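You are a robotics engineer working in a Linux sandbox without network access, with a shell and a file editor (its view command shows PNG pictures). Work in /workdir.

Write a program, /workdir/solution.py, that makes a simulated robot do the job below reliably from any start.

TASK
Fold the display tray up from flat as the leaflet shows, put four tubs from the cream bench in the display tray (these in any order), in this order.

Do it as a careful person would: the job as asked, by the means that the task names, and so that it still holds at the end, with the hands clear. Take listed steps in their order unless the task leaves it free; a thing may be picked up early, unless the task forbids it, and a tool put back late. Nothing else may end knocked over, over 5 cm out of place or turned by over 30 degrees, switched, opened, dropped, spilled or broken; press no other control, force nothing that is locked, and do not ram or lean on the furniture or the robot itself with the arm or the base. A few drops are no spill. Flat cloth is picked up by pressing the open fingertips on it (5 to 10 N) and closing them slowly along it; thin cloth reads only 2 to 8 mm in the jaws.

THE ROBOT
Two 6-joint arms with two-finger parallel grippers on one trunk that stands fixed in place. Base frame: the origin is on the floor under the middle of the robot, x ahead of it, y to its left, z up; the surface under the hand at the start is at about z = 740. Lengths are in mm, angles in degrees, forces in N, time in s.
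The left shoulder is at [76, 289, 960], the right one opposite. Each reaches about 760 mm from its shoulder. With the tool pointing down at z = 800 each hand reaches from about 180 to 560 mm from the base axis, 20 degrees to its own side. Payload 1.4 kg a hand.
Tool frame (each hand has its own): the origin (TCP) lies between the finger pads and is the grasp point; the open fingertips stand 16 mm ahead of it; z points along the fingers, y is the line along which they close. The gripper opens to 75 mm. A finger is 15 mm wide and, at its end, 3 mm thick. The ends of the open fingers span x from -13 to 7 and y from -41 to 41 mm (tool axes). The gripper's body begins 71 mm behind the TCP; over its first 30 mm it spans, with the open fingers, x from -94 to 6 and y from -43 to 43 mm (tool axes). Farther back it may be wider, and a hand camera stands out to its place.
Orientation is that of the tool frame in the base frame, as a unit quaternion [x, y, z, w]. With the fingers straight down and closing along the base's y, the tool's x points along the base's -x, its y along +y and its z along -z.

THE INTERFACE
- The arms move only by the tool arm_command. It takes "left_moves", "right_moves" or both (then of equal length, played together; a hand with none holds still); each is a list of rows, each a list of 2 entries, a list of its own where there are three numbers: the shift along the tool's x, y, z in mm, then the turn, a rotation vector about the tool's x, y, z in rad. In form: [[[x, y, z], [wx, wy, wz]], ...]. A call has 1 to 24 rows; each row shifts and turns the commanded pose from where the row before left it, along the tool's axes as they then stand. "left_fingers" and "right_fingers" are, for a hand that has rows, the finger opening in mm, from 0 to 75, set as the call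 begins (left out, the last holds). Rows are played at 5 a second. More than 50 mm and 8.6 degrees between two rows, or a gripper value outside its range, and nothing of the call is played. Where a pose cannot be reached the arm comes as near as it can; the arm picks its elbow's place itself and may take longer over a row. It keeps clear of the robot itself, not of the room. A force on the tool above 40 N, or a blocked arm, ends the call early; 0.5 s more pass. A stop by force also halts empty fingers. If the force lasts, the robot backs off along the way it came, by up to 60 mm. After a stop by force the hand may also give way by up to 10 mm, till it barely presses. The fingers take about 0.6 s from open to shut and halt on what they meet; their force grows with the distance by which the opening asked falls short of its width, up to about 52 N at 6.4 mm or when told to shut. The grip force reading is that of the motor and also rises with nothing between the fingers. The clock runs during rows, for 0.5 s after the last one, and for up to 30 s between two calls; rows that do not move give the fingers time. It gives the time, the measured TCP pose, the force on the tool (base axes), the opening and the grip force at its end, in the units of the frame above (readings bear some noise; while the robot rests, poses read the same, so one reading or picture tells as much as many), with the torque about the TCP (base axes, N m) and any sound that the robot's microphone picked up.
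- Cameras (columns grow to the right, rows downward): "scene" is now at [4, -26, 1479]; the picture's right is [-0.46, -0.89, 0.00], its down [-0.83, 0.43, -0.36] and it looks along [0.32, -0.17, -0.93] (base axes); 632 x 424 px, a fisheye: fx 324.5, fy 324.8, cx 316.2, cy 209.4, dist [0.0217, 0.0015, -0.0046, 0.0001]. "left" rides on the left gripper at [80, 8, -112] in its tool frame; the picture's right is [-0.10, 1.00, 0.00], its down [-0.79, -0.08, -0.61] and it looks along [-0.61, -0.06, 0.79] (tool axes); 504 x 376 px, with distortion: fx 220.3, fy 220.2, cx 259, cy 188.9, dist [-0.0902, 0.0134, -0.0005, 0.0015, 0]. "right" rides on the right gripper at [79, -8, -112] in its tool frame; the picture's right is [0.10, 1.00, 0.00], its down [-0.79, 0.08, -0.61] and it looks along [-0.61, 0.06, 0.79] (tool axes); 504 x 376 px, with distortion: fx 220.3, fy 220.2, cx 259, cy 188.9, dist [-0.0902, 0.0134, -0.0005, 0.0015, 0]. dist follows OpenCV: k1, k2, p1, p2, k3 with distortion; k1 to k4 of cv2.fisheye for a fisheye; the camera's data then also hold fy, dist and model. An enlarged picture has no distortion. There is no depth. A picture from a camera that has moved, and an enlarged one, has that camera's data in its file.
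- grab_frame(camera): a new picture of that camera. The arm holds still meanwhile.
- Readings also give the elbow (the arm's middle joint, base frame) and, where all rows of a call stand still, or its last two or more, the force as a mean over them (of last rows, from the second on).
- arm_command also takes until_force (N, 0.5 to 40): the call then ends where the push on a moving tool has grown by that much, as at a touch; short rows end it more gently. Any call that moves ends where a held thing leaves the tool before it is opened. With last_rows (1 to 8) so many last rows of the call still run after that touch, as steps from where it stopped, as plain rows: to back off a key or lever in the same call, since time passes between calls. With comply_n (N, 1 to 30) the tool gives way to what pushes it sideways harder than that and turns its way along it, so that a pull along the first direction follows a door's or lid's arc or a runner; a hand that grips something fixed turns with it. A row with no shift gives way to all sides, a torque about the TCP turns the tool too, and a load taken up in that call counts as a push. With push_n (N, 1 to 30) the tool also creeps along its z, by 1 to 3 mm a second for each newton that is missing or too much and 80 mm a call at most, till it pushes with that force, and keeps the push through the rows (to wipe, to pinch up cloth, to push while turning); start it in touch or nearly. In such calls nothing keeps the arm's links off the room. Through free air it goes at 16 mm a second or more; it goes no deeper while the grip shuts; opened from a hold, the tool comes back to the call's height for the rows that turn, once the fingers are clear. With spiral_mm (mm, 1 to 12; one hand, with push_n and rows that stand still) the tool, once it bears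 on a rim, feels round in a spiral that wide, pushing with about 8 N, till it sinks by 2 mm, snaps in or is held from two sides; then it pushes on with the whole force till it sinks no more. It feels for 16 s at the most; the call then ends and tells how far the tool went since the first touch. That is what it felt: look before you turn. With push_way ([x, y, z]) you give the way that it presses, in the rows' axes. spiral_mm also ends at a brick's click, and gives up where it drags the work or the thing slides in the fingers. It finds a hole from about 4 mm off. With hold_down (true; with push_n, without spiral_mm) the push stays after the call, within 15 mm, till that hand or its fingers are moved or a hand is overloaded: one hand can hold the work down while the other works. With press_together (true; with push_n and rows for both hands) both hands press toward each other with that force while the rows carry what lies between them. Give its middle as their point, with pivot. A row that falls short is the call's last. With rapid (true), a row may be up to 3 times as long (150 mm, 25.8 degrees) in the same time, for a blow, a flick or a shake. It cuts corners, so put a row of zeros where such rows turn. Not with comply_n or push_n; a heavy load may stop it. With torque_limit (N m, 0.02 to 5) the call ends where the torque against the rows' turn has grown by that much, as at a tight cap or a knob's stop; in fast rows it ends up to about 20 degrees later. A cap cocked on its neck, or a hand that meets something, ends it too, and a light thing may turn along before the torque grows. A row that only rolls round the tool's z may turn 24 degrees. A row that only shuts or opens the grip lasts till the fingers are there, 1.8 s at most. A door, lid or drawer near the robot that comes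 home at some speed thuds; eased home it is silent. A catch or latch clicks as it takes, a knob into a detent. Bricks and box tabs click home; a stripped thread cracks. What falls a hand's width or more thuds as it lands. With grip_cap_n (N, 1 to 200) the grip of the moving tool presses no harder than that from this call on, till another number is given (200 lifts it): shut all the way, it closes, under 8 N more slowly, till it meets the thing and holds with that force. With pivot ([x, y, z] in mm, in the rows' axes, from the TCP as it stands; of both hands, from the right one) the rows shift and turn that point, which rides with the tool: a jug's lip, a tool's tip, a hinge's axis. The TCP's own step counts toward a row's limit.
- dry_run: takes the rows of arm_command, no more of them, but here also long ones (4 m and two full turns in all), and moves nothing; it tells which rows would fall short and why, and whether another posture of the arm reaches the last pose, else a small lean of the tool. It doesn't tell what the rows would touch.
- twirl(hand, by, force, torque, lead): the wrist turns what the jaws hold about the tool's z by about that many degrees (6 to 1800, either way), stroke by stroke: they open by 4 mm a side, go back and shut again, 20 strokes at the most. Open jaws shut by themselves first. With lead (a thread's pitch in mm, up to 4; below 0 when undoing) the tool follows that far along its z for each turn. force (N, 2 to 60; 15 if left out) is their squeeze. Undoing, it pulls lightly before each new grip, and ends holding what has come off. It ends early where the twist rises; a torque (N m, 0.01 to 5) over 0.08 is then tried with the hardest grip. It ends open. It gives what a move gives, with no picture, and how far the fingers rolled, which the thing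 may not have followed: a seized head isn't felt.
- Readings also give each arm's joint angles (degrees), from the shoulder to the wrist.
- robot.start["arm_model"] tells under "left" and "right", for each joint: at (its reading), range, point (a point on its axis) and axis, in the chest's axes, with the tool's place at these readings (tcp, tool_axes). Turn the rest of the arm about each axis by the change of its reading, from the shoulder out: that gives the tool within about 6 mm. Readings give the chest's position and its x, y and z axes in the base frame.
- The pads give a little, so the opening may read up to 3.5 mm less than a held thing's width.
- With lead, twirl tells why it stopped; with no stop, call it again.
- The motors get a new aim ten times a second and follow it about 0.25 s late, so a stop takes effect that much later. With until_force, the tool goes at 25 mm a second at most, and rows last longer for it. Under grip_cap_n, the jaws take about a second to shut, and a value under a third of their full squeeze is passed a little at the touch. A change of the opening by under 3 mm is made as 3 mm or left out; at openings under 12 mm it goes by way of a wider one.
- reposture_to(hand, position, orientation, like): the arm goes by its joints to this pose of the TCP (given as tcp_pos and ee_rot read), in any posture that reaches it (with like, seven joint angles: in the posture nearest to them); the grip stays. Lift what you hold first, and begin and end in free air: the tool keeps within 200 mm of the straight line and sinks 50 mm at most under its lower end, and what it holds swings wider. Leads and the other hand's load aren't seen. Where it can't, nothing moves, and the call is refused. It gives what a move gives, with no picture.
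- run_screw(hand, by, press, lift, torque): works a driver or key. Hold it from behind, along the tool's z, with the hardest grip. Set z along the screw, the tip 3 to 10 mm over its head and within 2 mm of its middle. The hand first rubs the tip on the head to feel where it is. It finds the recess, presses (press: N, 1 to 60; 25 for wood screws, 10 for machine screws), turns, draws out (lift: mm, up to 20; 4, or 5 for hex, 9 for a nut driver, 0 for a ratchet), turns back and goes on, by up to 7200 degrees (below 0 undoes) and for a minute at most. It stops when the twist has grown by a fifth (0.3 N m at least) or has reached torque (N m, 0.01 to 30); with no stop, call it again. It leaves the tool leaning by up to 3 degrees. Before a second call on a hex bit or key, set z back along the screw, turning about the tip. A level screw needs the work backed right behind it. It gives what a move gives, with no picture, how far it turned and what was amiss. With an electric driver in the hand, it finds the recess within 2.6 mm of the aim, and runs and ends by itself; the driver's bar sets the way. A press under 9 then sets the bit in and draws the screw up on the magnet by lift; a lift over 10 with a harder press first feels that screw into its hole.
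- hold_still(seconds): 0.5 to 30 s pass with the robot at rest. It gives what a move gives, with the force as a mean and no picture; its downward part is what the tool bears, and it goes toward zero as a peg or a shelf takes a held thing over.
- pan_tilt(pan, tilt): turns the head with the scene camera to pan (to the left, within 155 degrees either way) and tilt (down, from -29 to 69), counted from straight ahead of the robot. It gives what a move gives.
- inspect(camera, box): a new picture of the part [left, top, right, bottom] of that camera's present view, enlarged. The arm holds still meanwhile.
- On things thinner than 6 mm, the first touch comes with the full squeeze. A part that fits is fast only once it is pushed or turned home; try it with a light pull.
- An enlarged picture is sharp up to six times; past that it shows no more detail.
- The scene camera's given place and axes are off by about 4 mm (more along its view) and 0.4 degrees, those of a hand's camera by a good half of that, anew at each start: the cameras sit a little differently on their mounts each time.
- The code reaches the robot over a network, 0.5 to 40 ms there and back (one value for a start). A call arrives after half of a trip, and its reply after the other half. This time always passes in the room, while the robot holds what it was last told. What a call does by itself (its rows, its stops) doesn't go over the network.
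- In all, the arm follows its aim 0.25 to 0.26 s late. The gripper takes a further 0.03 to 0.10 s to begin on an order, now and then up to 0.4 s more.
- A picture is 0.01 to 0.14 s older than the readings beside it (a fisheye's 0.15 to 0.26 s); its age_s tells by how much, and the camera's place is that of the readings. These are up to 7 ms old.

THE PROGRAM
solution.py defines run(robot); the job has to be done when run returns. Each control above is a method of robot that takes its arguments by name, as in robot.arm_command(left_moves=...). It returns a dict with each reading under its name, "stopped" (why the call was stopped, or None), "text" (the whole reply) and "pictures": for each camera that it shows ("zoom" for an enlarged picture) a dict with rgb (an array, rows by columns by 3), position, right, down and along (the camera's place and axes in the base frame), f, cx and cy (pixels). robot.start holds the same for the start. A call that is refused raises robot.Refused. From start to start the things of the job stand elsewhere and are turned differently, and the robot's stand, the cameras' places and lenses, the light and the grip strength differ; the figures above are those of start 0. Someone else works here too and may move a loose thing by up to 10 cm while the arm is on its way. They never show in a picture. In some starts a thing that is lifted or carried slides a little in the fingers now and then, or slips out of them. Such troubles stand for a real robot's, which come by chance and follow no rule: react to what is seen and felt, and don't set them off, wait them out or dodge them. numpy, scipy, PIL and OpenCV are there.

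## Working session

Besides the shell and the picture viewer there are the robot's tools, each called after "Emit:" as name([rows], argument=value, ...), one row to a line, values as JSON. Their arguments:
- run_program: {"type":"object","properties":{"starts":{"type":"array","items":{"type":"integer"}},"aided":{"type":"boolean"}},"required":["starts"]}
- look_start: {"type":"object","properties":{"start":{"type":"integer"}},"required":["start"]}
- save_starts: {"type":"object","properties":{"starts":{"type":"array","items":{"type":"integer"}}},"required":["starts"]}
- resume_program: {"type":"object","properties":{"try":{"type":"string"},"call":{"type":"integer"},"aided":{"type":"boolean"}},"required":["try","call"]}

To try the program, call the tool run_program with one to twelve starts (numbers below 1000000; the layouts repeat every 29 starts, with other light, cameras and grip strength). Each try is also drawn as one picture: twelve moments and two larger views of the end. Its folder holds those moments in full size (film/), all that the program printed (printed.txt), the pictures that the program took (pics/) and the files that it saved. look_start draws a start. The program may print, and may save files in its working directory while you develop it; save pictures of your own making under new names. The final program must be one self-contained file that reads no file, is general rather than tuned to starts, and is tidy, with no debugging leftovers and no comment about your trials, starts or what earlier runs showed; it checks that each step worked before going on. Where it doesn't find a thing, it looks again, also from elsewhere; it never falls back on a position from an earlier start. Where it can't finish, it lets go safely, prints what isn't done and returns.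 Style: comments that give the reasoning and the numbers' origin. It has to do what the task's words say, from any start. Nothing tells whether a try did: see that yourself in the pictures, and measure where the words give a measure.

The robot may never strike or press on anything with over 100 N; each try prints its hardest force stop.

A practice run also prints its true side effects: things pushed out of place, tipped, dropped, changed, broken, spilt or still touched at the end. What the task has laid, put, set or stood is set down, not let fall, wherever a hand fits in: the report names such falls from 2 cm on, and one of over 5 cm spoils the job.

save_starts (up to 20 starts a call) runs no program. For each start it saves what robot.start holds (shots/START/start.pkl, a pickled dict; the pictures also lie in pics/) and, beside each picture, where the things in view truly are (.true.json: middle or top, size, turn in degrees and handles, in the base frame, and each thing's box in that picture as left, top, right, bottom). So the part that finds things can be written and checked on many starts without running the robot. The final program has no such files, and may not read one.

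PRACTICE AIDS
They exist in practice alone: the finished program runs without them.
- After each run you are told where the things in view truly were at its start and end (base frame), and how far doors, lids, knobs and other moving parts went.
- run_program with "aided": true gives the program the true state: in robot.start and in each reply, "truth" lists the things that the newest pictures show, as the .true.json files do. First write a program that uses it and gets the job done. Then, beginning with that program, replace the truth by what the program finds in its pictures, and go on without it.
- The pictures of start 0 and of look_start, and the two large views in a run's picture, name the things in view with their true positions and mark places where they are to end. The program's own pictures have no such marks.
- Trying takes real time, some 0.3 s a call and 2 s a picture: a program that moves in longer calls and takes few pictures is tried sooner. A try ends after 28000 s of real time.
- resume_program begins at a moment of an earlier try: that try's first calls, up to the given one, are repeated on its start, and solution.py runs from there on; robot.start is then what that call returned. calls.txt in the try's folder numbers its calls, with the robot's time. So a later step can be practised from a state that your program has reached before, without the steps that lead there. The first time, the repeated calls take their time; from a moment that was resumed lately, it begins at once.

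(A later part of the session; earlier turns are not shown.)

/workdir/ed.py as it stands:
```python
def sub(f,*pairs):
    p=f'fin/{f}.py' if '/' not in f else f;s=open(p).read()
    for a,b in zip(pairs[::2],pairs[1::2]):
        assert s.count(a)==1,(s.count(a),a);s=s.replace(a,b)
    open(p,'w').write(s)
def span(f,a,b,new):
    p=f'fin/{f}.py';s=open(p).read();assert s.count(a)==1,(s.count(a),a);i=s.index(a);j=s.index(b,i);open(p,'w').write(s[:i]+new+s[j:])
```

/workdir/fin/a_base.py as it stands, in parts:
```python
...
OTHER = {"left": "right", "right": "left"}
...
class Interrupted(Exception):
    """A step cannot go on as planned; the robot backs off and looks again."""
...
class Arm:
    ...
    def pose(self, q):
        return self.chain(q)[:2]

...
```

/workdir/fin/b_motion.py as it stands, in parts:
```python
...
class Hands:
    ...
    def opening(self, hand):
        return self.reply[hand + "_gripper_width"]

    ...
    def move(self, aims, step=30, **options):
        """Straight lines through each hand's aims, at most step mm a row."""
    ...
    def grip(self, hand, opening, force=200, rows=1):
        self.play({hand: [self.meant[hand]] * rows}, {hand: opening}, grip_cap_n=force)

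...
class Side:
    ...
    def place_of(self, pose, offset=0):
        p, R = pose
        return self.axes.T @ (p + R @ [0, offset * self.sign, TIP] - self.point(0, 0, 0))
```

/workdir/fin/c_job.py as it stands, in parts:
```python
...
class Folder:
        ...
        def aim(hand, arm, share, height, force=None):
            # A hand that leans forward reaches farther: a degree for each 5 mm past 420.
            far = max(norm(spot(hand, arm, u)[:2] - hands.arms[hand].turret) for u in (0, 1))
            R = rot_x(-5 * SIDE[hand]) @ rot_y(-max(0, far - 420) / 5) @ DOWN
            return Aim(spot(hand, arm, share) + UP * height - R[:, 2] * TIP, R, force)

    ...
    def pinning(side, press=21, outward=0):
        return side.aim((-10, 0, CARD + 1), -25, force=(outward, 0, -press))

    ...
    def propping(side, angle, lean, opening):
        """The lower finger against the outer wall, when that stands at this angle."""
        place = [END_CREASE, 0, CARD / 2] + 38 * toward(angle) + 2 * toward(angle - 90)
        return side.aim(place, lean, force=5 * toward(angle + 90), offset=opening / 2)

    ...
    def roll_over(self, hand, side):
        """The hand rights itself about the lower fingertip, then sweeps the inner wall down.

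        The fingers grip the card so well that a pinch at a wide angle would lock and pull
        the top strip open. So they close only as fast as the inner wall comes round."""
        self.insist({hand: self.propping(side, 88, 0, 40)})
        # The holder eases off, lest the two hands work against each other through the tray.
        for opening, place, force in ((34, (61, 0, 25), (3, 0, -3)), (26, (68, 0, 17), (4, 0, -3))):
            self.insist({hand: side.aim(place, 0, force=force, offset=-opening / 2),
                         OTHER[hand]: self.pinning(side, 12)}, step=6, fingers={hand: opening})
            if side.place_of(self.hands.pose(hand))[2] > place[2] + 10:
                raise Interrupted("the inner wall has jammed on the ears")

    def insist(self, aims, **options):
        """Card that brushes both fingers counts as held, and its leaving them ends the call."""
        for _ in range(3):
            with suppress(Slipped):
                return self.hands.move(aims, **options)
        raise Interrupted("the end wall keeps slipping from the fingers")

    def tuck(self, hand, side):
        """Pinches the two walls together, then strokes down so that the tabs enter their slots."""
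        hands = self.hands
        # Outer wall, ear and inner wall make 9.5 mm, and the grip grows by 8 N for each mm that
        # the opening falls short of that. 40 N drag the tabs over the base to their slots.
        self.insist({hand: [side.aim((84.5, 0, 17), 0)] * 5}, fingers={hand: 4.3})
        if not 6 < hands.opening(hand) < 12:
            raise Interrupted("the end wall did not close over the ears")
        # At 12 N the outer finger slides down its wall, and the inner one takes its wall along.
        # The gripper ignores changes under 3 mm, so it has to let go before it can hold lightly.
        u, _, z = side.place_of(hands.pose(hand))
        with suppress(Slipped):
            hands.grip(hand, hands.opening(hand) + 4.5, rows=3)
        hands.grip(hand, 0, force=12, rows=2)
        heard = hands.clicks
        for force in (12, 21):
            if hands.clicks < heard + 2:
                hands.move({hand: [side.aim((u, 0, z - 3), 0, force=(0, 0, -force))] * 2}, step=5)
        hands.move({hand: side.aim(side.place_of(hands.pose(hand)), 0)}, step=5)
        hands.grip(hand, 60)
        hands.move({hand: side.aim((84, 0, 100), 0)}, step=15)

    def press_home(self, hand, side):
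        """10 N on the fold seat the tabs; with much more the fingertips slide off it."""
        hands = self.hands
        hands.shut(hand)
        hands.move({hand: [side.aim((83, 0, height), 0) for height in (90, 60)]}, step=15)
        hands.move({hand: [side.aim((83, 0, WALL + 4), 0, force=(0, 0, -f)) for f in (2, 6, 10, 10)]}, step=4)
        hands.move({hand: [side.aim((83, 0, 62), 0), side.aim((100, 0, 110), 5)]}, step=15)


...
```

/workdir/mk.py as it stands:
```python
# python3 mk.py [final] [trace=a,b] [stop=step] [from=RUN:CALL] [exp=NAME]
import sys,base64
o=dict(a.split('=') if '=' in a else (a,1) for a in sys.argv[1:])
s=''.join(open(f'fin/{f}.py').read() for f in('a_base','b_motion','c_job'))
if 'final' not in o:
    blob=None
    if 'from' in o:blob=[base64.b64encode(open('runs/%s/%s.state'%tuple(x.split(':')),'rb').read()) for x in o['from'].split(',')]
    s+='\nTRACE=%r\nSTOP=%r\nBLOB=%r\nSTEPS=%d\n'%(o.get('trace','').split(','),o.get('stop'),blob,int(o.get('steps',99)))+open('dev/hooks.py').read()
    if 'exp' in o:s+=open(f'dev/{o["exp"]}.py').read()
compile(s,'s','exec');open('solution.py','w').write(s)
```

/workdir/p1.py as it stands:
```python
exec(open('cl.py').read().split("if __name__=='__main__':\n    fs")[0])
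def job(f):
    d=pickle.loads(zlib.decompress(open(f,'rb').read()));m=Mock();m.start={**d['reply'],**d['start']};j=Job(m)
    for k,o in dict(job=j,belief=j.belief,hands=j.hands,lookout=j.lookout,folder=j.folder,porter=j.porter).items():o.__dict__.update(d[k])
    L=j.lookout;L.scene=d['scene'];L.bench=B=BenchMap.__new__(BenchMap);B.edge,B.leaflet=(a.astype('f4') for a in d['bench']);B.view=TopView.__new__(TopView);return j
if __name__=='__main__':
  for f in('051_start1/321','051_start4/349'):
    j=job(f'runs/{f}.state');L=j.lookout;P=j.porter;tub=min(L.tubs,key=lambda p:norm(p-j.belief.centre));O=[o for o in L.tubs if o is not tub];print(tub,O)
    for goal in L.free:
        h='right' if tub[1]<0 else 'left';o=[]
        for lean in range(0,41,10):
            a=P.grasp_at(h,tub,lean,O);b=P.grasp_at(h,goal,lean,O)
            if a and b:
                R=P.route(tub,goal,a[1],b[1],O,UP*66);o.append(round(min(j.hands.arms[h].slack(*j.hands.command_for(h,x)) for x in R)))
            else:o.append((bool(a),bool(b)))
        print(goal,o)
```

```bash
cd /workdir && for s in 0 2 5 6 7 9 11 12 23 24; do echo "== $s"; grep -E "^STEP.*fold_end|raise_end|bend_end|bent_end|roll_over|tuck|press_home|^!!" runs/057_start$s/log.txt | awk '/^STEP/{n++} n>=1 && n<=1' | grep -E "bend_end|roll_over|tuck" | cut -c1-120 | sed -E 's/ +/ /g'; done
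```

```text
== 0
 192 306 bend_end r [78. -4. 52.9] L [50 0] e [-2.1 -2.7 7.9] F [3 0 6] w 40.3 1.3
 193 308 roll_over r [65.9 -3.4 46.9] L [ 2 -1] e [10. -4.1 5.7] F [ 5 -1 10] w 39.9 0.0
 194 310 roll_over r [80.2 -1.7 23.6] L [ 0 -1] e [-8.3 -1. 2. ] F [-2 -1 5] w 34.1 0.7
 194 310 roll_over l [ 7.5 -3.5 3.7] L [26 -1] e [-16.5 -0.8 16.2] F [1 0 9] w 0.0 39.5
 195 311 roll_over r [82.5 -0.9 16.9] L [0 0] e [-12. 0.1 3.4] F [-5 -1 7] w 26.7 2.0
 195 311 roll_over l [ 7.3 -3. 3.7] L [26 -1] e [-16.7 -0.4 16.2] F [ 0 -1 10] w 0.0 40.4
 196 313 tuck r [84.6 -1.7 19.5] L [ 0 -1] e [ 0.2 -1.5 2.5] F [-2 7 3] w 8.6 34.3
 197 314 tuck r [83.3 0.2 17.5] L [1 0] e [-1. 0.2 0.5] F [-2 4 0] w 13.7 0.0
 198 316 tuck r [84.3 -0. 17.4] L [0 0] e [-0.1 -0. 0.4] F [ 1 -1 0] w 9.8 8.8
 199 317 tuck r [87.2 0.2 11.3] L [0 0] e [-0.8 -0.3 4.9] F [-1 1 10] w 9.4 7.2 heard: click, click
 200 318 tuck r [86.9 0.2 12.8] L [0 0] e [-0.1 0.1 1.6] F [-4 6 2] w 8.8 31.5
 201 319 tuck r [88.6 -2.5 11.8] L [0 0] e [ 1.5 -2.6 0.6] F [-2 5 -2] w 60.1 0.0
 202 321 tuck r [83.6 0.2 99.2] L [0 0] e [-0.3 0.2 -0.8] F [ 0 1 -3] w 60.1 0.1
== 2
 232 362 bend_end r [77.3 -2.5 53.2] L [50 -1] e [-2.7 -0.9 8.4] F [3 0 7] w 40.3 1.3
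 233 364 roll_over r [64.6 -2.1 48.3] L [ 2 -1] e [ 9.1 -2.6 6.8] F [ 7 -3 12] w 39.6 0.0
 234 366 roll_over r [78.9 -0.6 23.3] L [ 0 -1] e [-9.7 0.6 1.9] F [-3 0 6] w 34.0 1.3
 234 366 roll_over l [ 8.6 -3.8 4. ] L [26 -1] e [-15.5 -0.5 16.5] F [-1 3 10] w 0.0 39.2
 235 367 roll_over r [81.7 -0. 15.3] L [ 0 -1] e [-12.8 1.4 2.1] F [-6 1 7] w 26.3 2.2
 235 367 roll_over l [ 8.2 -3.6 3.9] L [26 -1] e [-15.9 -0.3 16.4] F [ 1 1 10] w 0.0 39.2
 236 368 tuck r [84. -0.4 18.1] L [ 1 -1] e [-0.2 -0.1 1.1] F [-3 7 2] w 8.5 41.2
 237 370 tuck r [83.1 0.6 16.5] L [ 1 -1] e [-1. 0.8 -0.4] F [-2 7 -1] w 12.6 0.1
 238 371 tuck r [84.1 0.9 17. ] L [1 0] e [-0.1 1.1 0.1] F [0 0 0] w 10.4 8.1
 239 372 tuck r [84.4 -0.5 11.4] L [ 0 -1] e [-3.7 0.8 6.6] F [ 0 0 14] w 10.7 9.6
 240 373 tuck r [85.1 -1.3 4. ] L [0 0] e [-6.3 0.7 6.8] F [-1 0 13] w 10.7 9.3
 241 374 tuck r [83.9 -0.6 5.3] L [0 0] e [-1.1 0.8 1.3] F [ 0 -2 1] w 10.4 8.5
 242 375 tuck r [83.1 2.3 5.7] L [1 0] e [-1.8 3.6 1.8] F [ 2 -5 0] w 59.9 0.1
 243 377 tuck r [ 83. 1.3 100.1] L [0 0] e [-0.8 1.4 0.2] F [ 0 0 -3] w 59.9 0.0
== 5
 225 352 bend_end r [76.5 -4.4 53. ] L [50 -1] e [-3.3 -3. 6.6] F [2 0 7] w 40.4 1.4
 226 354 roll_over r [65.7 -2.9 49. ] L [ 2 -1] e [10.3 -4. 7.6] F [ 6 -1 14] w 39.6 0.1
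 227 356 roll_over r [80.5 -2.7 24.7] L [ 0 -1] e [-8.1 -1.2 2.6] F [-1 1 6] w 33.9 1.5
 227 356 roll_over l [ 9.1 -1.9 4.2] L [26 -1] e [-14.7 1.1 16.1] F [ 2 2 13] w 0.0 44.6
 228 357 roll_over r [82.4 -2.6 16.9] L [0 0] e [-12.2 -0.7 2.9] F [-4 -2 8] w 26.2 1.4
 228 357 roll_over l [ 8.7 -1.7 4.2] L [26 -1] e [-15.1 1.2 16.1] F [ 2 1 13] w 0.0 44.6
 229 358 tuck r [84.3 -2.8 18.9] L [1 0] e [ 0.1 -2.7 1.8] F [ 3 -4 0] w 8.5 41.9
 230 360 tuck r [83.1 -2.7 19.4] L [1 0] e [-1.1 -2.7 2.3] F [ 3 -6 0] w 12.8 1.3
 231 361 tuck r [83.7 -2.7 19.2] L [1 0] e [-0.6 -2.7 2.1] F [ 2 -2 1] w 11.2 7.9
 232 363 tuck r [85.4 -3.1 13.8] L [ 0 -1] e [-1.5 -0.7 7.4] F [ 0 1 13] w 11.5 9.7
 233 364 tuck r [85.8 -4.2 5.7] L [0 0] e [-3.3 0. 6.6] F [ 0 0 14] w 11.5 10.3
 234 365 tuck r [83.3 -4.5 7.7] L [1 0] e [-2.3 -0.4 2. ] F [-2 6 1] w 11.2 7.9
 235 366 tuck r [83.4 -5.1 7. ] L [1 0] e [-2.2 -1. 1.3] F [0 0 0] w 59.5 0.1
 236 368 tuck r [83.4 -0.6 98.1] L [1 0] e [-0.4 -0.6 -2. ] F [ 0 2 -2] w 59.5 0.1
== 6
 213 339 bend_end r [76.1 -3.3 54.2] L [50 -1] e [-3.8 -1.7 9.2] F [ 2 -1 7] w 40.2 1.4
 214 341 roll_over r [67.2 -2. 51.7] L [ 1 -1] e [11.6 -2.6 10.2] F [ 8 -1 15] w 39.5 0.1
 215 343 roll_over r [84.2 -4.4 40.5] L [-1 -1] e [-4.6 -3.1 18.8] F [-2 2 32] w 33.8 0.8
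 215 343 roll_over l [11.9 -3.6 2.8] L [26 -1] e [-13. 0.9 15.9] F [ 1 1 14] w 0.0 44.2
== 7
 211 329 bend_end r [74.2 -2. 52.9] L [50 -1] e [-5.6 -0.6 7.3] F [ 2 -5 9] w 40.6 3.2
 212 332 roll_over r [68.8 -1.9 52.7] L [ 1 -1] e [12.8 -2.6 11.7] F [ 6 5 19] w 39.5 0.2
 213 334 roll_over r [84.7 -4.3 41.6] L [-2 -1] e [-4. -3.1 19.8] F [-3 6 34] w 33.6 0.5
 213 334 roll_over l [ 8.4 -2.1 4.3] L [26 -1] e [-15. -0. 15.8] F [ 1 -3 11] w 0.0 45.5
== 9
 234 364 bend_end r [74.9 -4.6 52.5] L [50 -1] e [-5.3 -3.2 7. ] F [ 3 -3 6] w 40.3 1.1
 235 366 roll_over r [64.6 -3.7 49.9] L [ 2 -1] e [ 9.2 -4.6 8.2] F [ 7 -1 16] w 39.5 0.1
 236 368 roll_over r [80.1 -2. 24.4] L [ 0 -1] e [-8.7 -0.7 2.7] F [-2 -1 6] w 33.8 1.0
 236 368 roll_over l [ 8. -3.8 4.4] L [26 0] e [-15.4 -1.7 16.4] F [ 0 2 13] w 0.0 45.6
 237 369 roll_over r [80.7 -1.7 15.2] L [ 1 -1] e [-13.9 -0.1 1.8] F [-6 1 7] w 26.3 2.7
 237 369 roll_over l [ 7.6 -3.6 4.4] L [26 0] e [-15.8 -1.5 16.4] F [ 3 0 11] w 0.0 45.7
 238 370 tuck r [84. -1.7 17.9] L [0 0] e [-0.3 -1.6 0.9] F [-4 7 0] w 8.6 42.1
 239 372 tuck r [83.2 -0.7 17.8] L [1 0] e [-1. -0.6 0.8] F [ 0 0 -1] w 13.5 0.1
 240 373 tuck r [83.4 -0.9 17.8] L [0 0] e [-0.9 -0.8 0.8] F [ 4 -5 0] w 10.4 8.4
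 241 374 tuck r [84.6 -2.4 10.9] L [ 0 -1] e [-3.3 -1. 5.7] F [ 0 -1 13] w 10.7 9.8
 242 375 tuck r [85. -3. 3.8] L [0 0] e [-6. -0.6 5.9] F [ 1 -2 15] w 10.7 9.5
 243 376 tuck r [82.8 -2.7 6.2] L [1 0] e [-2.1 0.3 2.4] F [-1 4 2] w 10.4 8.6
 244 377 tuck r [94.2 -4.3 7.5] L [-2 0] e [ 8.8 -1.3 3.5] F [3 6 6] w 59.8 0.1
 245 379 tuck r [83.6 1.7 98.9] L [0 0] e [-0.2 1.7 -1. ] F [-1 1 -3] w 60.3 0.1
== 11
 222 349 bend_end r [75.8 -4.2 52.7] L [50 -1] e [-4.3 -3. 6.8] F [1 0 7] w 40.3 1.7
 223 352 roll_over r [65.8 -3.1 47.8] L [ 2 -1] e [10.2 -4.2 6.5] F [ 7 -2 14] w 39.5 0.0
 224 354 roll_over r [80.9 -1.9 21.7] L [ 0 -1] e [-7.7 -0.7 -0.3] F [-3 -1 5] w 33.8 0.9
 224 354 roll_over l [ 6.5 -2.1 4.5] L [26 -1] e [-16.8 -0.6 16.7] F [ 1 2 10] w 0.0 40.1
 225 355 roll_over r [82.1 -1.3 15.9] L [ 0 -1] e [-12.4 0.2 2.1] F [-5 -2 7] w 26.2 1.6
 225 355 roll_over l [ 6.5 -2. 4.5] L [26 -1] e [-16.8 -0.5 16.6] F [0 0 9] w 0.0 39.9
 226 356 tuck r [84.7 -1.8 18. ] L [ 0 -1] e [ 0.3 -1.6 1. ] F [-1 3 -1] w 8.6 41.7
 227 358 tuck r [82.6 1. 17.1] L [1 0] e [-1.7 1. 0.1] F [-1 2 -1] w 13.7 0.1
 228 359 tuck r [84.2 0.4 16.6] L [0 0] e [-0.2 0.4 -0.4] F [-2 4 0] w 8.9 20.3
 229 360 tuck r [85.9 -0.3 13.2] L [0 0] e [-1.8 0.3 7.8] F [ 0 3 18] w 8.9 19.9
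 230 361 tuck r [87.5 -2.1 9.3] L [0 0] e [-2.4 -1.1 11.1] F [-1 2 23] w 9.1 20.8 heard: click, click
 231 362 tuck r [86.3 -0.2 12.9] L [0 0] e [-1.1 1.9 3.6] F [-2 4 6] w 8.9 20.9
 232 364 tuck r [86.3 -1.5 12.5] L [0 0] e [-1.1 0.6 3.2] F [ 2 -1 0] w 59.9 0.1
 233 366 tuck r [82.5 0.6 98.9] L [0 0] e [-1.4 0.6 -1.1] F [ 0 1 -2] w 59.9 0.0
== 12
 218 348 bend_end r [75.3 -3.3 54.1] L [50 3] e [-4.3 -0.5 9.2] F [2 0 8] w 40.3 2.0
 219 350 roll_over r [65.3 -2.6 50.5] L [2 3] e [10.6 -3.3 8.4] F [ 7 -2 13] w 39.6 0.1
 220 352 roll_over r [84. -4.6 39.2] L [-1 2] e [-5.2 -2.3 17.7] F [ 0 -2 29] w 33.8 1.1
 220 352 roll_over l [10.3 -1.3 3.6] L [25 3] e [-14.1 4. 17.8] F [ 2 -2 11] w 0.0 41.4
== 23
 237 367 bend_end r [76.2 -3.7 53.1] L [50 -1] e [-4. -2.5 8.2] F [ 1 -2 7] w 40.2 1.6
 238 369 roll_over r [64.8 -3.2 49.7] L [ 2 -1] e [ 9.1 -3.9 8.2] F [ 7 -1 16] w 39.6 0.1
 239 371 roll_over r [75.8 -2.9 35.3] L [ 1 -1] e [-12.4 -1.7 13.9] F [ 0 -1 24] w 33.8 1.2
 239 371 roll_over l [11.2 -5.2 3.9] L [25 -1] e [-12.5 -3.4 16.3] F [ 4 -4 12] w 0.0 38.2
== 24
 228 350 bend_end r [78.3 -3. 53.9] L [50 -1] e [-1.8 -1.6 8.8] F [ 3 -2 7] w 40.2 1.4
 229 352 roll_over r [66.3 -2.2 52. ] L [2 0] e [10.4 -2.8 11. ] F [ 7 0 16] w 39.5 0.1
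 230 354 roll_over r [81.8 0.4 24.5] L [0 0] e [-6.5 0.7 2.5] F [-1 -3 5] w 33.8 1.2
 230 354 roll_over l [ 9.7 -2.3 3.3] L [25 -1] e [-14.9 1.2 16.2] F [ 1 4 11] w 0.0 38.4
 231 355 roll_over r [82.2 0.7 17.3] L [1 0] e [-11.9 1.3 3.4] F [-4 -1 7] w 26.2 1.7
 231 355 roll_over l [ 9.2 -2.1 3.3] L [25 0] e [-15.4 1.4 16.2] F [ 1 3 10] w 0.0 37.6
 232 357 tuck r [85.9 1. 19.6] L [0 0] e [1.5 1.1 2.6] F [-4 7 1] w 8.5 39.5
 233 358 tuck r [84.4 1. 19.5] L [1 0] e [0.1 1.1 2.5] F [ 1 -4 0] w 13.2 2.3
 234 360 tuck r [84.3 0.6 19.6] L [1 0] e [-0. 0.7 2.6] F [ 0 -1 -1] w 11.8 8.0
 235 361 tuck r [86.4 0.5 15.6] L [0 0] e [-1.6 -1. 9.2] F [-1 0 12] w 11.2 9.1
 236 362 tuck r [86.9 0.7 8. ] L [0 0] e [-2.8 -1.9 9.1] F [-1 -2 15] w 11.5 10.9
 237 363 tuck r [86.5 0.5 9.9] L [1 0] e [-0.2 -0.1 1.9] F [ 3 -8 0] w 10.5 8.8
 238 364 tuck r [88.6 -0.9 9.8] L [ 1 -1] e [ 1.8 -1.5 1.8] F [-1 -1 -2] w 59.8 0.0
 239 366 tuck r [83.8 -1.4 98.2] L [1 0] e [-0.1 -1.3 -1.8] F [ 1 0 -2] w 59.8 0.0
```

```bash
cd /workdir && for s in 0 2 5 6 7 9 11 12 23 24; do echo "== $s"; grep -E "angle" runs/057_start$s/log.txt | sed -E 's/.*angle //; s/\([0-9]+,-?[0-9]+,74[0-9]\|-?[0-9]+\)//' | awk 'NR==1||NR==3||NR==4||NR==6' ; awk '/^STEP.*fold_end/{n++} n==1' runs/057_start$s/log.txt | grep "see " | sed -E 's/.*\| T//' | head -3 | tail -1;  grep "SNAP" runs/057_start$s/log.txt | head -2; done
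```

```text
== 0
('wall', np.int64(-1)) 82 | T  bw=84 lbe=-37 rbe=-37
('ear', np.int64(-1), np.int64(-1)) 81 | T  bw=85 lbe=85 rbe=82
('wall', np.int64(1)) 84 | T  bw=85 fw=84 lbe=84 lfe=-37 rbe=82 rfe=-37
('ear', np.int64(1), np.int64(-1)) 78 | T  bw=85 fw=85 lbe=84 lfe=83 rbe=82 rfe=82
 (433,-6,741|-88) bw=84 fw=84 lbe=84 lfe=83 rbe=82 rfe=82 row=18
== 2
('wall', np.int64(-1)) 84 | T  fw=84 lfe=-37 rfe=-37
('ear', np.int64(-1), np.int64(-1)) 80 | T  fw=85 lfe=82 rfe=84
('wall', np.int64(1)) 84 | T  bw=85 fw=85 lbe=-38 lfe=82 rbe=-38 rfe=84
('ear', np.int64(1), np.int64(-1)) 78 | T  bw=86 fw=85 lbe=81 lfe=82 rbe=82 rfe=84
 (444,-5,741|-89) bw=84 fw=84 lbe=81 lfe=82 low=17 rbe=82 rfe=84
== 5
('wall', np.int64(-1)) 84 | T  fw=85 lfe=-38 rfe=-38
('ear', np.int64(-1), np.int64(-1)) 80 | T  fw=86 lfe=82 rfe=85
('wall', np.int64(1)) 84 | T  bw=84 fw=86 lbe=-37 lfe=82 rbe=-37 rfe=85
('ear', np.int64(1), np.int64(-1)) 78 | T  bw=85 fw=86 lbe=81 lfe=82 rbe=82 rfe=85
 (435,-4,741|-88) bw=84 fw=84 lbe=82 lfe=82 low=19 rbe=82 rfe=85
== 6
('wall', np.int64(-1)) 86 | T  fw=85 lfe=-38 rfe=-37
('ear', np.int64(-1), np.int64(-1)) 82 | T  fw=86 lfe=82 rfe=85
('wall', np.int64(1)) 84 | T  bw=86 fw=86 lbe=-38 lfe=82 rbe=-37 rfe=85
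('ear', np.int64(1), np.int64(-1)) 80 | T  bw=87 fw=86 lbe=82 lfe=82 rbe=84 rfe=85
 (442,-8,741|-88) bw=85 fw=83 lbe=82 lfe=82 low=18 rbe=84 rfe=84
   SNAP 0 !!back_off (442,-8,741|-88) bw=86 fw=86 lbe=90 lfe=90 liw=10 low=89 lwt=86 rbe=84 rfe=84
== 7
('wall', np.int64(-1)) 82 | T  bw=84 lbe=-38 rbe=-38
('ear', np.int64(-1), np.int64(-1)) 80 | T  bw=85 lbe=85 rbe=82
('wall', np.int64(1)) 84 | T  bw=85 fw=84 lbe=85 lfe=-38 rbe=81 rfe=-38
('ear', np.int64(1), np.int64(-1)) 80 | T  bw=85 fw=86 lbe=85 lfe=83 rbe=81 rfe=82
 (429,-5,741|-87) bw=84 fw=85 lbe=85 lfe=83 rbe=82 rfe=82 row=17
   SNAP 0 !!back_off (429,-10,741|-87) bw=86 fw=86 lbe=85 lfe=83 rbe=89 rfe=89 riw=50 row=83 rwt=77
== 9
('wall', np.int64(-1)) 85 | T  bw=85 lbe=-38 rbe=-38
('ear', np.int64(-1), np.int64(-1)) 82 | T  bw=86 lbe=84 rbe=82
('wall', np.int64(1)) 82 | T  bw=86 fw=84 lbe=84 lfe=-38 rbe=82 rfe=-38
('ear', np.int64(1), np.int64(-1)) 78 | T  bw=86 fw=85 lbe=84 lfe=84 rbe=82 rfe=80
 (431,-2,741|-89) bw=82 fw=84 lbe=84 lfe=84 rbe=82 rfe=80 row=18
== 11
('wall', np.int64(-1)) 86 | T  bw=85 lbe=-38 rbe=-38
('ear', np.int64(-1), np.int64(-1)) 82 | T  bw=86 lbe=86 rbe=82
('wall', np.int64(1)) 83 | T  bw=86 fw=84 lbe=86 lfe=-38 rbe=82 rfe=-38
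('ear', np.int64(1), np.int64(-1)) 79 | T  bw=86 fw=85 lbe=86 lfe=82 rbe=82 rfe=81
 (423,0,741|-89) bw=82 fw=84 lbe=86 lfe=81 rbe=82 rfe=81 row=17
== 12
('wall', np.int64(-1)) 84 | T  fw=84 lfe=-36 rfe=-36
('ear', np.int64(-1), np.int64(-1)) 82 | T  fw=85 lfe=81 rfe=81
('wall', np.int64(1)) 86 | T  bw=85 fw=85 lbe=-38 lfe=81 rbe=-38 rfe=80
('ear', np.int64(1), np.int64(-1)) 80 | T  bw=86 fw=84 lbe=82 lfe=81 rbe=85 rfe=80
 (480,-2,741|-90) bw=85 fw=84 lbe=82 lfe=81 low=17 rbe=85 rfe=80
   SNAP 0 !!over_fold (493,-12,741|8) bw=28 fw=85 lfe=81 rfe=80
== 23
('wall', np.int64(-1)) 84 | T  bw=84 lbe=-37 rbe=-37
('ear', np.int64(-1), np.int64(-1)) 80 | T  bw=85 lbe=86 rbe=82
('wall', np.int64(1)) 83 | T  bw=85 fw=84 lbe=86 lfe=-37 rbe=82 rfe=-37
('ear', np.int64(1), np.int64(-1)) 80 | T  bw=85 fw=85 lbe=86 lfe=85 rbe=82 rfe=81
 (431,-5,741|-88) bw=82 fw=84 lbe=86 lfe=84 rbe=82 rfe=81 row=18
   SNAP 0 !!drag (437,-26,741|-49) 
== 24
('wall', np.int64(-1)) 84 | T  bw=84 lbe=-38 rbe=-38
('ear', np.int64(-1), np.int64(-1)) 81 | T  bw=86 lbe=87 rbe=84
('wall', np.int64(1)) 85 | T  bw=85 fw=84 lbe=87 lfe=-36 rbe=84 rfe=-37
('ear', np.int64(1), np.int64(-1)) 79 | T  bw=85 fw=84 lbe=87 lfe=83 rbe=84 rfe=82
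 (432,-9,741|-90) bw=85 fw=84 lbe=87 lfe=83 rbe=84 rfe=82 row=19
```

```bash
cd /workdir && cat cl2.py; for s in 5 6 7 12 23; do echo "== $s"; awk '/^STEP.*fold_end/{n++} n>=1' runs/057_start$s/log.txt | grep -E "see scene|^STEP" | cut -c1-190 | head -12; done
```

```text
exec(open('p1.py').read().split("if __name__=='__main__':\n  for f")[0])
import re
for r in sorted(glob.glob('runs/'+sys.argv[1]+'*')):
    fs=sorted(glob.glob(r+'/pics/*scene.json'),key=lambda f:int(f.split('/')[-1].split('_')[0]));L=open(r+'/log.txt').read().split('\n');S=[i for i,l in enumerate(L) if l.startswith('STEP')]
    fs=fs[-len(S):] if len(fs)<=len(S)+1 else fs[1:]
    for i,f in zip(S,fs):
        j=job(r+'/%s.state'%L[i].split()[1]);b=j.belief
        if not j.folder.ends_begun:continue
        v=TopView(b.corrected(loadpic(f[:-5])));o=[]
        for e in j.folder.ends_begun:
            names=[(k,e) for k in('outer','top','inner')];sc=[]
            for shape in [(90,90,90),(50,50,60),(50,50,20),(36,40,20),(20,60,20),(0,3,3),(20,3,3),(40,3,3),(60,3,3)]:
                st=b.tray;st[[3+HINGES.index(n) for n in names]]=np.radians(shape);sc.append((np.where(v.teal,1,-1)*v.cover(panel_bodies(st))).sum())
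            o.append(np.array(sc)-sc[0])
        print(r[5:],L[i].split()[1],*o,re.findall(r'[lr](?:iw|ow|wt)=\d+',[l for l in L[:i] if 'see' in l][-1]))
== 5
STEP 204 t 320 real 509 fold_end right site [430.   0.]
   see scene True q 0.86 m 2 [430.1  -9.6] -88.9 [87 83 89 87 78 86 90 90 90  0  0  0] | T (436,-5,741|-88) lbe=90 liw=105 low=90 lwt=70 rbe=82
STEP 245 t 380 real 612 fold_end right site [430.   0.]
   see scene True q 0.98 m 1 [429.9  -9.8] -88.8 [87 83 89 87 79 86 51 52 63  0  0  0] | T (435,-5,741|-88) lbe=84 liw=61 low=51 lwt=53 rbe=81
STEP 262 t 406 real 647 fold_end right site [430.   0.]
   see scene True q 0.86 m 1 [430.  -11.5] -88.6 [87 83 89 87 80 86 89 90 90  0  0  0] | T (436,-7,741|-88) lbe=90 low=89 lwt=84 rbe=81
STEP 294 t 455 real 716 fold_end left site [430.   0.]
   see scene True q 0.73 m 1 [429.5 -10.3] -88.6 [87 84 89 87 80 86 90 90 90 90 90 90] | T (435,-6,741|-88) lbe=90 liw=95 low=89 lwt=84 rbe=90 rwt=87
STEP 336 t 515 real 811 stand_in_tray site [430.   0.]
   see scene True q 0.73 m 1 [429.6  -9.9] -88.5 [87 84 89 87 80 86 89 90 90 90 90 90] | T (435,-6,741|-88) lbe=90 liw=95 low=89 lwt=84 rbe=90 rwt=87
STEP 350 t 536 real 840 stand_in_tray site [430.   0.]
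   see scene True q 0.73 m 1 [429.7  -9.9] -88.5 [87 84 89 87 80 86 89 90 90 90 90 90] | T (435,-6,741|-88) lbe=90 liw=95 low=89 lwt=84 rbe=90 rwt=87
== 6
STEP 192 t 306 real 472 fold_end right site [430.   0.]
   see scene True q 0.92 m 1 [431.4  -6.2] -88.2 [87 83 88 88 79 88 50 53 14  0  0  0] | T (441,-6,741|-88) lbe=84 liw=5 low=50 lwt=51 rbe=84
STEP 224 t 355 real 547 fold_end right site [430.   0.]
   see scene True q 0.88 m 7 [431.3  -6.7] -88.2 [87 83 88 88 84 88 90 90 90  0  0  0] | T (441,-7,741|-88) lbe=90 liw=107 low=90 lwt=70 rbe=84
STEP 257 t 405 real 613 fold_end right site [430.   0.]
   see scene True q 0.91 m 2 [431.2  -6.8] -88.2 [87 84 87 88 84 88 90 90 90  0  0  0] | T (441,-7,741|-88) lbe=90 liw=107 low=90 lwt=70 rbe=84
STEP 274 t 431 real 646 fold_end right site [430.   0.]
   see scene True q 0.93 m 1 [431.9  -6.9] -88.2 [87 84 88 88 85 88 90 90 90  0  0  0] | T (442,-7,741|-88) lbe=90 liw=106 low=90 lwt=70 rbe=84
STEP 291 t 457 real 683 fold_end right site [430.   0.]
   see scene True q 0.93 m 1 [432.4  -7.1] -88.2 [87 84 88 88 85 88 90 90 90  0  0  0] | T (443,-8,741|-88) lbe=90 liw=106 low=90 lwt=70 rbe=84
STEP 308 t 483 real 722 fold_end right site [430.   0.]
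   see scene True q 0.92 m 1 [432.8  -6.8] -88.2 [87 84 88 89 85 88 89 90 90  0  0  0] | T (443,-8,741|-88) lbe=90 low=90 lwt=70 rbe=84
== 7
STEP 190 t 298 real 484 fold_end right site [430.   0.]
   see scene True q 0.96 m 1 [432.  -14.3] -88.0 [86 82 88 88 79 86 50 50 56  0  0  0] | T (429,-10,741|-88) lfe=83 rfe=84 riw=28 row=51 rwt=45
STEP 223 t 345 real 560 fold_end right site [430.   0.]
   see scene True q 0.79 m 7 [432.5 -15.6] -88.1 [86 83 88 88 83 86 90 90 90  0  0  0] | T (430,-11,741|-87) lfe=83 rfe=90 riw=93 row=89 rwt=86
STEP 255 t 394 real 630 fold_end left site [430.   0.]
   see scene True q 0.88 m 4 [432.5 -16.4] -88.0 [86 83 87 89 85 87 89 90 90 91 90 90] | T (430,-12,741|-88) rfe=90 riw=93 row=89 rwt=86
STEP 296 t 454 real 717 fold_end left site [430.   0.]
   see scene True q 0.86 m 2 [432.6 -16.2] -88.0 [86 84 87 89 85 87 89 90 90 91 90 90] | T (430,-12,741|-88) rfe=90 riw=93 row=89 rwt=86
STEP 313 t 480 real 757 fold_end left site [430.   0.]
   see scene True q 0.88 m 2 [432.5 -16.4] -88.0 [86 84 87 89 85 87 89 90 90 91 90 90] | T (430,-12,741|-88) rfe=90 riw=93 row=89 rwt=86
STEP 330 t 505 real 794 fold_end left site [430.   0.]
   see scene True q 0.87 m 1 [432.3 -17.2] -88.1 [86 84 87 89 85 87 89 90 90 90 90 90] | T (430,-13,741|-88) rfe=90 riw=93 row=89 rwt=86
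== 12
STEP 197 t 316 real 494 fold_end right site [470.   0.]
   see scene True q 0.95 m 1 [469.1  -1.4] 89.6 [85 83 82 88 80 86 50 48 58  0  0  0] | T (479,0,741|-90) lbe=84 liw=20 lwt=51 rbe=85
STEP 228 t 363 real 566 fold_end right site [470.   0.]
   see scene True q 0.92 m 9 [469.2  -1.7] 89.3 [85 84 82 88 85 86 89 90 90  0  0  0] | T (479,-1,741|-90) lbe=90 rbe=84
STEP 261 t 412 real 637 fold_end right site [470.   0.]
   see scene True q 0.97 m 1 [469.3  -2. ] 89.4 [85 84 82 89 85 86 51 50 64  0  0  0] | T (479,-1,741|-90) lbe=84 liw=60 lwt=54 rbe=84
STEP 278 t 439 real 675 fold_end right site [470.   0.]
   see scene True q 0.81 m 1 [469.3  -3.1] 89.6 [85 84 82 89 85 86 89 90 90  0  0  0] | T (479,-3,741|-90) lbe=90
STEP 310 t 485 real 743 fold_end left site [470.   0.]
   see scene True q 0.79 m 1 [469.3  -2.8] 89.7 [86 84 82 89 85 86 90 90 90 90 90 90] | T (479,-2,741|-90) lbe=90
STEP 351 t 547 real 838 fold_end left site [470.   0.]
   see scene True q 0.80 m 1 [469.5  -3.1] 89.7 [86 85 82 89 85 86 90 90 90 90 90 90] | T (479,-2,741|-90) lbe=90
== 23
STEP 216 t 335 real 533 fold_end right site [430.   0.]
   see scene True q 0.95 m 1 [434.   -3.5] -89.0 [86 82 89 87 79 85 51 49 57  0  0  0] | T (430,-4,741|-88) lfe=84 rfe=83 riw=14 row=51 rwt=54
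STEP 247 t 382 real 599 fold_end right site [430.   0.]
   see scene True q 0.85 m 8 [434.1  -4.7] -89.2 [86 83 89 87 84 85 89 90 90  0  0  0] | T (431,-6,741|-88) lfe=84 rfe=90 riw=108 row=90 rwt=70
STEP 280 t 431 real 675 fold_end right site [430.   0.]
   see scene True q 0.88 m 2 [434.   -4.7] -89.2 [86 83 90 87 85 85 89 90 90  0  0  0] | T (431,-6,741|-88) lfe=84 rfe=90 riw=107 row=90 rwt=70
STEP 297 t 456 real 711 fold_end right site [430.   0.]
   see scene True q 0.88 m 1 [434.1  -5. ] -89.2 [86 84 90 88 85 85 89 90 90  0  0  0] | T (431,-6,741|-88) lfe=84 rfe=90 riw=106 row=90 rwt=70
STEP 314 t 482 real 748 fold_end right site [430.   0.]
   see scene True q 0.88 m 1 [434.7  -5. ] -89.2 [86 84 90 88 85 85 89 90 90  0  0  0] | T (432,-6,741|-88) lfe=84 rfe=90 row=90 rwt=70
STEP 331 t 507 real 785 fold_end right site [430.   0.]
   see scene True q 0.90 m 1 [434.7  -5.1] -89.2 [86 84 90 88 85 85 89 90 90  0  0  0] | T (432,-6,741|-88) lfe=84 rfe=90 riw=106 row=90 rwt=70
```

```bash
cd /workdir && for s in 7 12; do echo "== $s"; awk '/^STEP.*fold_end left/{n++} n>=1 && n<=2' runs/057_start$s/log.txt | grep -E "roll_over . |tuck|press_home|see |STEP" | cut -c1-200 | sed -E 's/ +/ /g'; done; echo; awk '/^STEP.*fold_end/{n++} n>=2 && n<=3' runs/057_start6/log.txt | grep -E "roll_over . |tuck|press_home|STEP" | cut -c1-200 | sed -E 's/ +/ /g'
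```

```text
== 7
STEP 255 t 394 real 630 fold_end left site [430. 0.]
 see right True q 0.64 m 12 [435.4 -14. ] -87.9 [86 83 88 89 84 86 89 90 90 0 0 0] | T (430,-11,741|-87) bw=88 fw=88 lbe=85 lfe=83 rbe=90 rfe=90 riw=93 row=89 rwt=86
 see left True q 0.53 m 2 [434.3 -15.9] -87.3 [86 83 88 89 84 86 89 90 90 0 0 0] | T (430,-11,741|-87) bw=88 fw=88 lbe=85 lfe=83 rfe=90 riw=93 row=89 rwt=86
 see left True q 0.57 m 6 [433.7 -16.4] -87.6 [86 83 88 89 84 86 89 90 90 17 0 0] | T (430,-11,741|-87) bw=88 fw=88 lbe=85 lfe=83 low=16 rfe=90 riw=93 row=89 rwt=86
 277 429 roll_over l [67.5 -2.5 40.6] L [1 0] e [11.6 -3.2 -0.4] F [ 7 -5 1] w 40.2 2.4
 278 430 roll_over l [81.2 -0.8 24.2] L [-1 0] e [-7.3 -0.4 2.3] F [-2 0 6] w 34.6 1.4
 278 430 roll_over r [ 6.7 -0.9 5.3] L [27 0] e [-16.1 1.8 16.6] F [ 0 3 12] w 0.0 42.9
 279 432 roll_over l [83.2 -1. 16.9] L [0 0] e [-11.2 -0.3 3. ] F [-5 -1 8] w 26.9 1.6
 279 432 roll_over r [ 6.5 -0.8 5.3] L [27 0] e [-16.3 1.9 16.6] F [-1 3 13] w 0.0 43.4
 280 433 tuck l [84.7 -1.7 19. ] L [1 0] e [ 0.3 -1.5 2. ] F [-4 7 0] w 8.8 30.2
 281 434 tuck l [85. -0.9 19. ] L [1 0] e [ 0.6 -0.8 2. ] F [ 0 1 -1] w 13.6 0.0
 282 436 tuck l [85.3 -0.9 19.1] L [0 0] e [ 0.9 -0.8 2.1] F [-1 4 0] w 8.8 27.2
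 283 437 tuck l [86.9 -1.4 15.9] L [0 0] e [ 0.3 -3. 10.3] F [ 1 0 19] w 8.8 26.6
 284 438 tuck l [87.9 -3.7 13.8] L [ 0 -1] e [-0.3 -6.3 16. ] F [-1 3 27] w 8.8 26.8
 285 440 tuck l [86.2 -2.4 17.7] L [1 0] e [-1.5 1.3 3.8] F [-4 4 4] w 8.8 27.3
 286 441 tuck l [88.1 -5.8 17.1] L [0 0] e [ 0.2 -1.9 3.4] F [ 2 -6 1] w 59.8 0.1
 287 442 tuck l [82.3 0.4 99.3] L [0 0] e [-1.6 0.4 -0.8] F [ 0 0 -2] w 59.8 0.0
 288 444 press_home l [ 83.6 -1.6 101.2] L [0 0] e [-0.3 -1.4 1.2] F [-3 6 0] w 0.0 40.1
 289 445 press_home l [82. -1.8 60.4] L [0 0] e [-0.9 -1.6 0.4] F [ 0 -1 2] w 0.0 40.6
 290 447 press_home l [82.7 -1.2 53.5] L [0 0] e [-1.6 -3. 10.3] F [ 2 0 20] w 0.0 40.2
 291 448 press_home l [100.6 -0.8 110.2] L [5 0] e [ 0.6 -0.7 0.2] F [-3 6 -1] w 0.0 39.9
 see scene True q 0.88 m 4 [432.5 -16.4] -88.0 [86 83 87 89 85 87 89 90 90 91 90 90] | T (430,-12,741|-88) rfe=90 riw=93 row=89 rwt=86
STEP 296 t 454 real 717 fold_end left site [430. 0.]
 see right True q 0.76 m 4 [435.2 -14.8] -88.1 [86 83 87 89 85 87 89 90 90 91 90 90] | T (430,-12,741|-88) bw=88 fw=88 lbe=90 liw=108 low=90 lwt=70 rfe=90 riw=93 row=89 rwt=86
 see left True q 0.62 m 3 [434.5 -16.9] -87.7 [86 84 87 89 85 87 89 90 90 91 90 90] | T (430,-12,741|-88) bw=88 fw=88 lfe=90 liw=108 low=90 lwt=70 rfe=90 riw=93 row=89 rwt=86
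 305 467 press_home l [150.1 3.1 108. ] L [6 0] e [-1.9 1.1 -2.2] F [ 0 -3 0] w 0.0 45.7
 306 470 press_home l [84.6 -1.7 59.1] L [0 0] e [ 1.4 -1.6 -0.8] F [0 0 1] w 0.0 45.7
 307 471 press_home l [84.1 -1.1 53.7] L [0 0] e [-0.2 -2.9 10.7] F [-1 3 22] w 0.0 45.6
 308 473 press_home l [100.3 -2.7 109.2] L [5 0] e [ 0.2 -2.6 -0.7] F [ 0 -1 -2] w 0.0 44.9
 see scene True q 0.86 m 2 [432.6 -16.2] -88.0 [86 84 87 89 85 87 89 90 90 91 90 90] | T (430,-12,741|-88) rfe=90 riw=93 row=89 rwt=86
== 12
STEP 310 t 485 real 743 fold_end left site [470. 0.]
 see right True q 0.70 m 4 [472.7 -2.7] 89.6 [85 84 82 89 85 86 89 90 90 0 0 0] | T (479,-3,741|-90) bw=88 fw=88 lbe=90 lfe=90 liw=96 low=89 lwt=83 rbe=84 rfe=80
 see left True q 0.50 m 2 [472.2 -4. ] -89.7 [86 84 82 89 85 86 89 90 90 0 0 0] | T (479,-3,741|-90) bw=88 fw=88 lbe=90 liw=96 low=89 lwt=83 rbe=84 rfe=80
 see left True q 0.56 m 4 [471.8 -4.4] -89.7 [86 84 82 89 85 86 89 90 90 18 0 0] | T (479,-3,741|-90) bw=88 fw=88 lbe=90 liw=96 low=89 lwt=83 rbe=85 rfe=81 row=15
 332 520 roll_over l [66.9 -3.5 40.3] L [1 3] e [11.4 -3.9 -1.3] F [ 8 -7 0] w 40.5 2.0
 333 522 roll_over l [82.1 -2.4 22.3] L [0 2] e [-7.2 -1.2 1. ] F [-4 2 6] w 34.7 1.0
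 333 522 roll_over r [10.6 -2.2 2. ] L [25 2] e [-14.3 5.4 16.6] F [ 0 -1 8] w 0.0 41.8
 334 523 roll_over l [82.6 -1.7 15.5] L [0 3] e [-12.6 -0.3 2.4] F [-5 1 6] w 25.8 1.8
 334 523 roll_over r [10.7 -1.8 1.9] L [25 2] e [-14.2 5.7 16.6] F [-1 0 8] w 0.0 41.2
 335 524 tuck l [85. -2.9 18.1] L [0 2] e [ 0.6 -2.7 1.1] F [-3 7 1] w 8.7 38.2
 336 526 tuck l [84.6 -3. 17.8] L [0 2] e [ 0.2 -2.8 0.8] F [ 3 -5 -2] w 13.3 1.1
 337 527 tuck l [85. -2.8 17.9] L [0 2] e [ 0.6 -2.6 0.9] F [ 1 -1 0] w 12.2 10.5
 338 528 tuck l [86.3 -3.4 13.3] L [0 2] e [-2.6 -0.7 9.5] F [ 1 -3 16] w 12.2 10.2
 339 529 tuck l [86.2 -3.9 5.8] L [0 2] e [-5.6 0.7 10.4] F [-1 0 16] w 12.2 11.4
 340 531 tuck l [84.5 -3.9 7.1] L [0 3] e [-1.7 0. 1.3] F [-2 6 2] w 9.0 9.7
 341 532 tuck l [84.8 -3.7 7.1] L [0 3] e [-1.4 0.2 1.3] F [ 1 -1 0] w 59.8 0.0
 342 534 tuck l [ 81.6 1.7 101.9] L [1 4] e [-2.2 1.7 1.9] F [ 4 -7 0] w 59.8 0.1
 343 535 press_home l [ 82.9 -1. 102.8] L [0 3] e [-1.1 -0.9 2.8] F [ 5 -9 0] w 0.0 41.4
 344 537 press_home l [82.5 -1.9 60.6] L [0 3] e [-0.5 -1.9 0.6] F [0 0 2] w 0.0 41.8
 345 539 press_home l [83.4 -2. 52.5] L [0 2] e [-2.6 -0.6 10.1] F [ 3 -3 17] w 0.0 41.7
 346 540 press_home l [100.4 -0.5 108.9] L [5 3] e [ 0.3 -0.5 -1.1] F [-3 8 0] w 0.0 41.8
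 see scene True q 0.79 m 1 [469.3 -2.8] 89.7 [86 84 82 89 85 86 90 90 90 90 90 90] | T (479,-2,741|-90) lbe=90
STEP 351 t 547 real 838 fold_end left site [470. 0.]
 see right True q 0.82 m 3 [472.9 -2.5] 89.6 [86 85 82 89 85 86 89 90 90 90 90 90] | T (479,-2,741|-90) bw=88 fw=88 lbe=90 liw=96 low=89 lwt=83 rfe=90 riw=108 row=90 rwt=70
 see left True q 0.56 m 3 [471.8 -4. ] -89.7 [86 85 82 89 85 86 89 90 90 90 90 90] | T (479,-2,741|-90) bw=88 fw=88 lbe=90 liw=96 low=89 lwt=83 rbe=90 riw=108 row=90 rwt=70
 360 560 press_home l [148.7 6.7 110.4] L [6 4] e [-2.7 3.4 0.3] F [ 2 -7 0] w 0.0 41.6
 361 562 press_home l [83.3 -1. 59.3] L [-1 3] e [ 0.1 -1. -0.7] F [0 0 2] w 0.0 41.4
 362 564 press_home l [84.4 -1.5 52. ] L [-1 3] e [-1.7 -0.2 9.6] F [ 2 -3 19] w 0.0 41.7
 363 566 press_home l [100.3 -0.2 109.2] L [5 3] e [ 0.3 -0.2 -0.8] F [-3 8 1] w 0.0 41.2
 see scene True q 0.80 m 1 [469.5 -3.1] 89.7 [86 85 82 89 85 86 90 90 90 90 90 90] | T (479,-2,741|-90) lbe=90

STEP 224 t 355 real 547 fold_end right site [430. 0.]
 238 378 roll_over r [66.8 -0.4 41.8] L [1 0] e [10.8 -1.3 0.2] F [ 7 -6 1] w 40.5 1.8
 239 380 roll_over r [80.8 -0.2 22.9] L [0 0] e [-8.2 0.9 1.3] F [ 1 -5 6] w 34.5 1.1
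 239 380 roll_over l [11.7 -3.6 3. ] L [25 -1] e [-13.2 0.8 16. ] F [ 2 -4 9] w 0.0 44.5
 240 381 roll_over r [82.7 -0.3 16.1] L [0 0] e [-12. 1.1 2.8] F [-3 -1 8] w 26.0 1.5
 240 381 roll_over l [11.5 -3.6 3. ] L [25 -1] e [-13.4 0.9 16. ] F [ 2 -2 10] w 0.0 43.9
 241 383 tuck r [85.1 -0.7 18.1] L [0 0] e [ 0.7 -0.6 1.1] F [-4 7 2] w 8.5 41.2
 242 384 tuck r [83.2 -0.9 17.9] L [0 0] e [-1.2 -0.8 1. ] F [0 2 1] w 12.8 1.1
 243 386 tuck r [84. -0.7 18. ] L [0 0] e [-0.4 -0.6 1.1] F [0 1 0] w 11.0 9.6
 244 387 tuck r [86.5 -1.3 12.9] L [0 0] e [-2.7 0.2 7.9] F [ 0 0 15] w 11.0 9.7
 245 388 tuck r [86.6 -2. 6.2] L [0 0] e [-5.9 0.6 8.8] F [ 0 1 16] w 11.0 10.7
 246 389 tuck r [85.7 -1.1 8.7] L [1 0] e [-0.7 0.9 2.5] F [-2 6 3] w 10.8 8.0
 247 390 tuck r [86.9 -2.6 6.8] L [0 0] e [ 0.4 -0.5 0.5] F [-2 6 0] w 59.5 0.1
 248 392 tuck r [83. 0.9 99.5] L [1 0] e [-0.8 0.9 -0.4] F [ 0 2 -2] w 59.5 0.0
 249 393 press_home r [ 82.5 -1.1 100.8] L [0 0] e [-1.4 -1.1 0.9] F [-1 3 -1] w 0.0 43.8
 250 395 press_home r [80.9 -1.7 60.9] L [0 0] e [-2. -1.6 0.9] F [1 0 1] w 0.0 44.4
 251 397 press_home r [82.4 -0.9 51.8] L [0 0] e [-3.7 -0.3 8.5] F [-1 3 16] w 0.0 43.4
 252 398 press_home r [100.7 -1.2 108.6] L [5 0] e [ 0.6 -1.2 -1.5] F [-1 4 -2] w 0.0 43.8
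STEP 257 t 405 real 613 fold_end right site [430. 0.]
 266 418 press_home r [147. 2.5 111.6] L [5 0] e [-3.6 0.4 1.6] F [ 0 -2 2] w 0.0 42.4
 267 420 press_home r [83.3 -1.7 60.2] L [0 0] e [ 0.1 -1.7 0.1] F [ 0 -1 1] w 0.0 42.4
 268 422 press_home r [83.7 -0.9 53.1] L [0 0] e [-2.5 -0.3 9.7] F [ 1 -1 18] w 0.0 42.6
 269 424 press_home r [100. -0.9 109.7] L [5 0] e [-0. -0.9 -0.3] F [-2 3 -1] w 0.0 42.1
```

```bash
cd /workdir && python3 - <<'E'
from ed import *
span('c_job','    def tuck(self, hand, side):','    def press_home','''    def tuck(self, hand, side):
        """Pinches the two walls together, then strokes down till the tabs click into their slots."""
        hands, heard = self.hands, self.hands.clicks
        for _ in range(3):
            # Outer wall, ear and inner wall make 9.5 mm, and the grip grows by 8 N for each mm
            # that the opening falls short of that. 40 N drag the tabs over the base to their slots.
            self.insist({hand: [side.aim((84.5, 0, 17), 0)] * 5}, fingers={hand: 4.3})
            if not 6 < hands.opening(hand) < 12:
                raise Interrupted("the end wall did not close over the ears")
            # In so tight a grip neither wall can move. With the grip let go and the hand pulling
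            # outward, the inner finger takes its wall along and the outer one slides.
            u, _, z = side.place_of(hands.pose(hand))
            with suppress(Slipped):
                hands.grip(hand, 11.8, rows=3)
            for down in (0, 12, 20):
                if hands.clicks < heard + 2:
                    self.insist({hand: [side.aim((u, 0, z - down / 4), 0, force=(9, 0, -down))] * 2,
                                 OTHER[hand]: self.pinning(side, outward=-5)}, step=6)
            self.insist({hand: side.aim((u, 0, side.place_of(hands.pose(hand))[2]), 0),
                         OTHER[hand]: self.pinning(side)}, step=6)
            with suppress(Slipped):
                hands.grip(hand, 26)
            if hands.clicks >= heard + 2:
                break
        hands.move({hand: side.aim((84, 0, 100), 0)}, step=15)

''')
sub('c_job','self.insist({hand: self.propping(side, 88, 0, 40)})','self.insist({hand: self.propping(side, 79, 0, 40)})')
E
python3 mk.py from=057_start6:192,057_start7:190,057_start12:197,057_start23:216 trace=bend_end,roll_over,tuck,press_home steps=1
```

```text
(no output)
```

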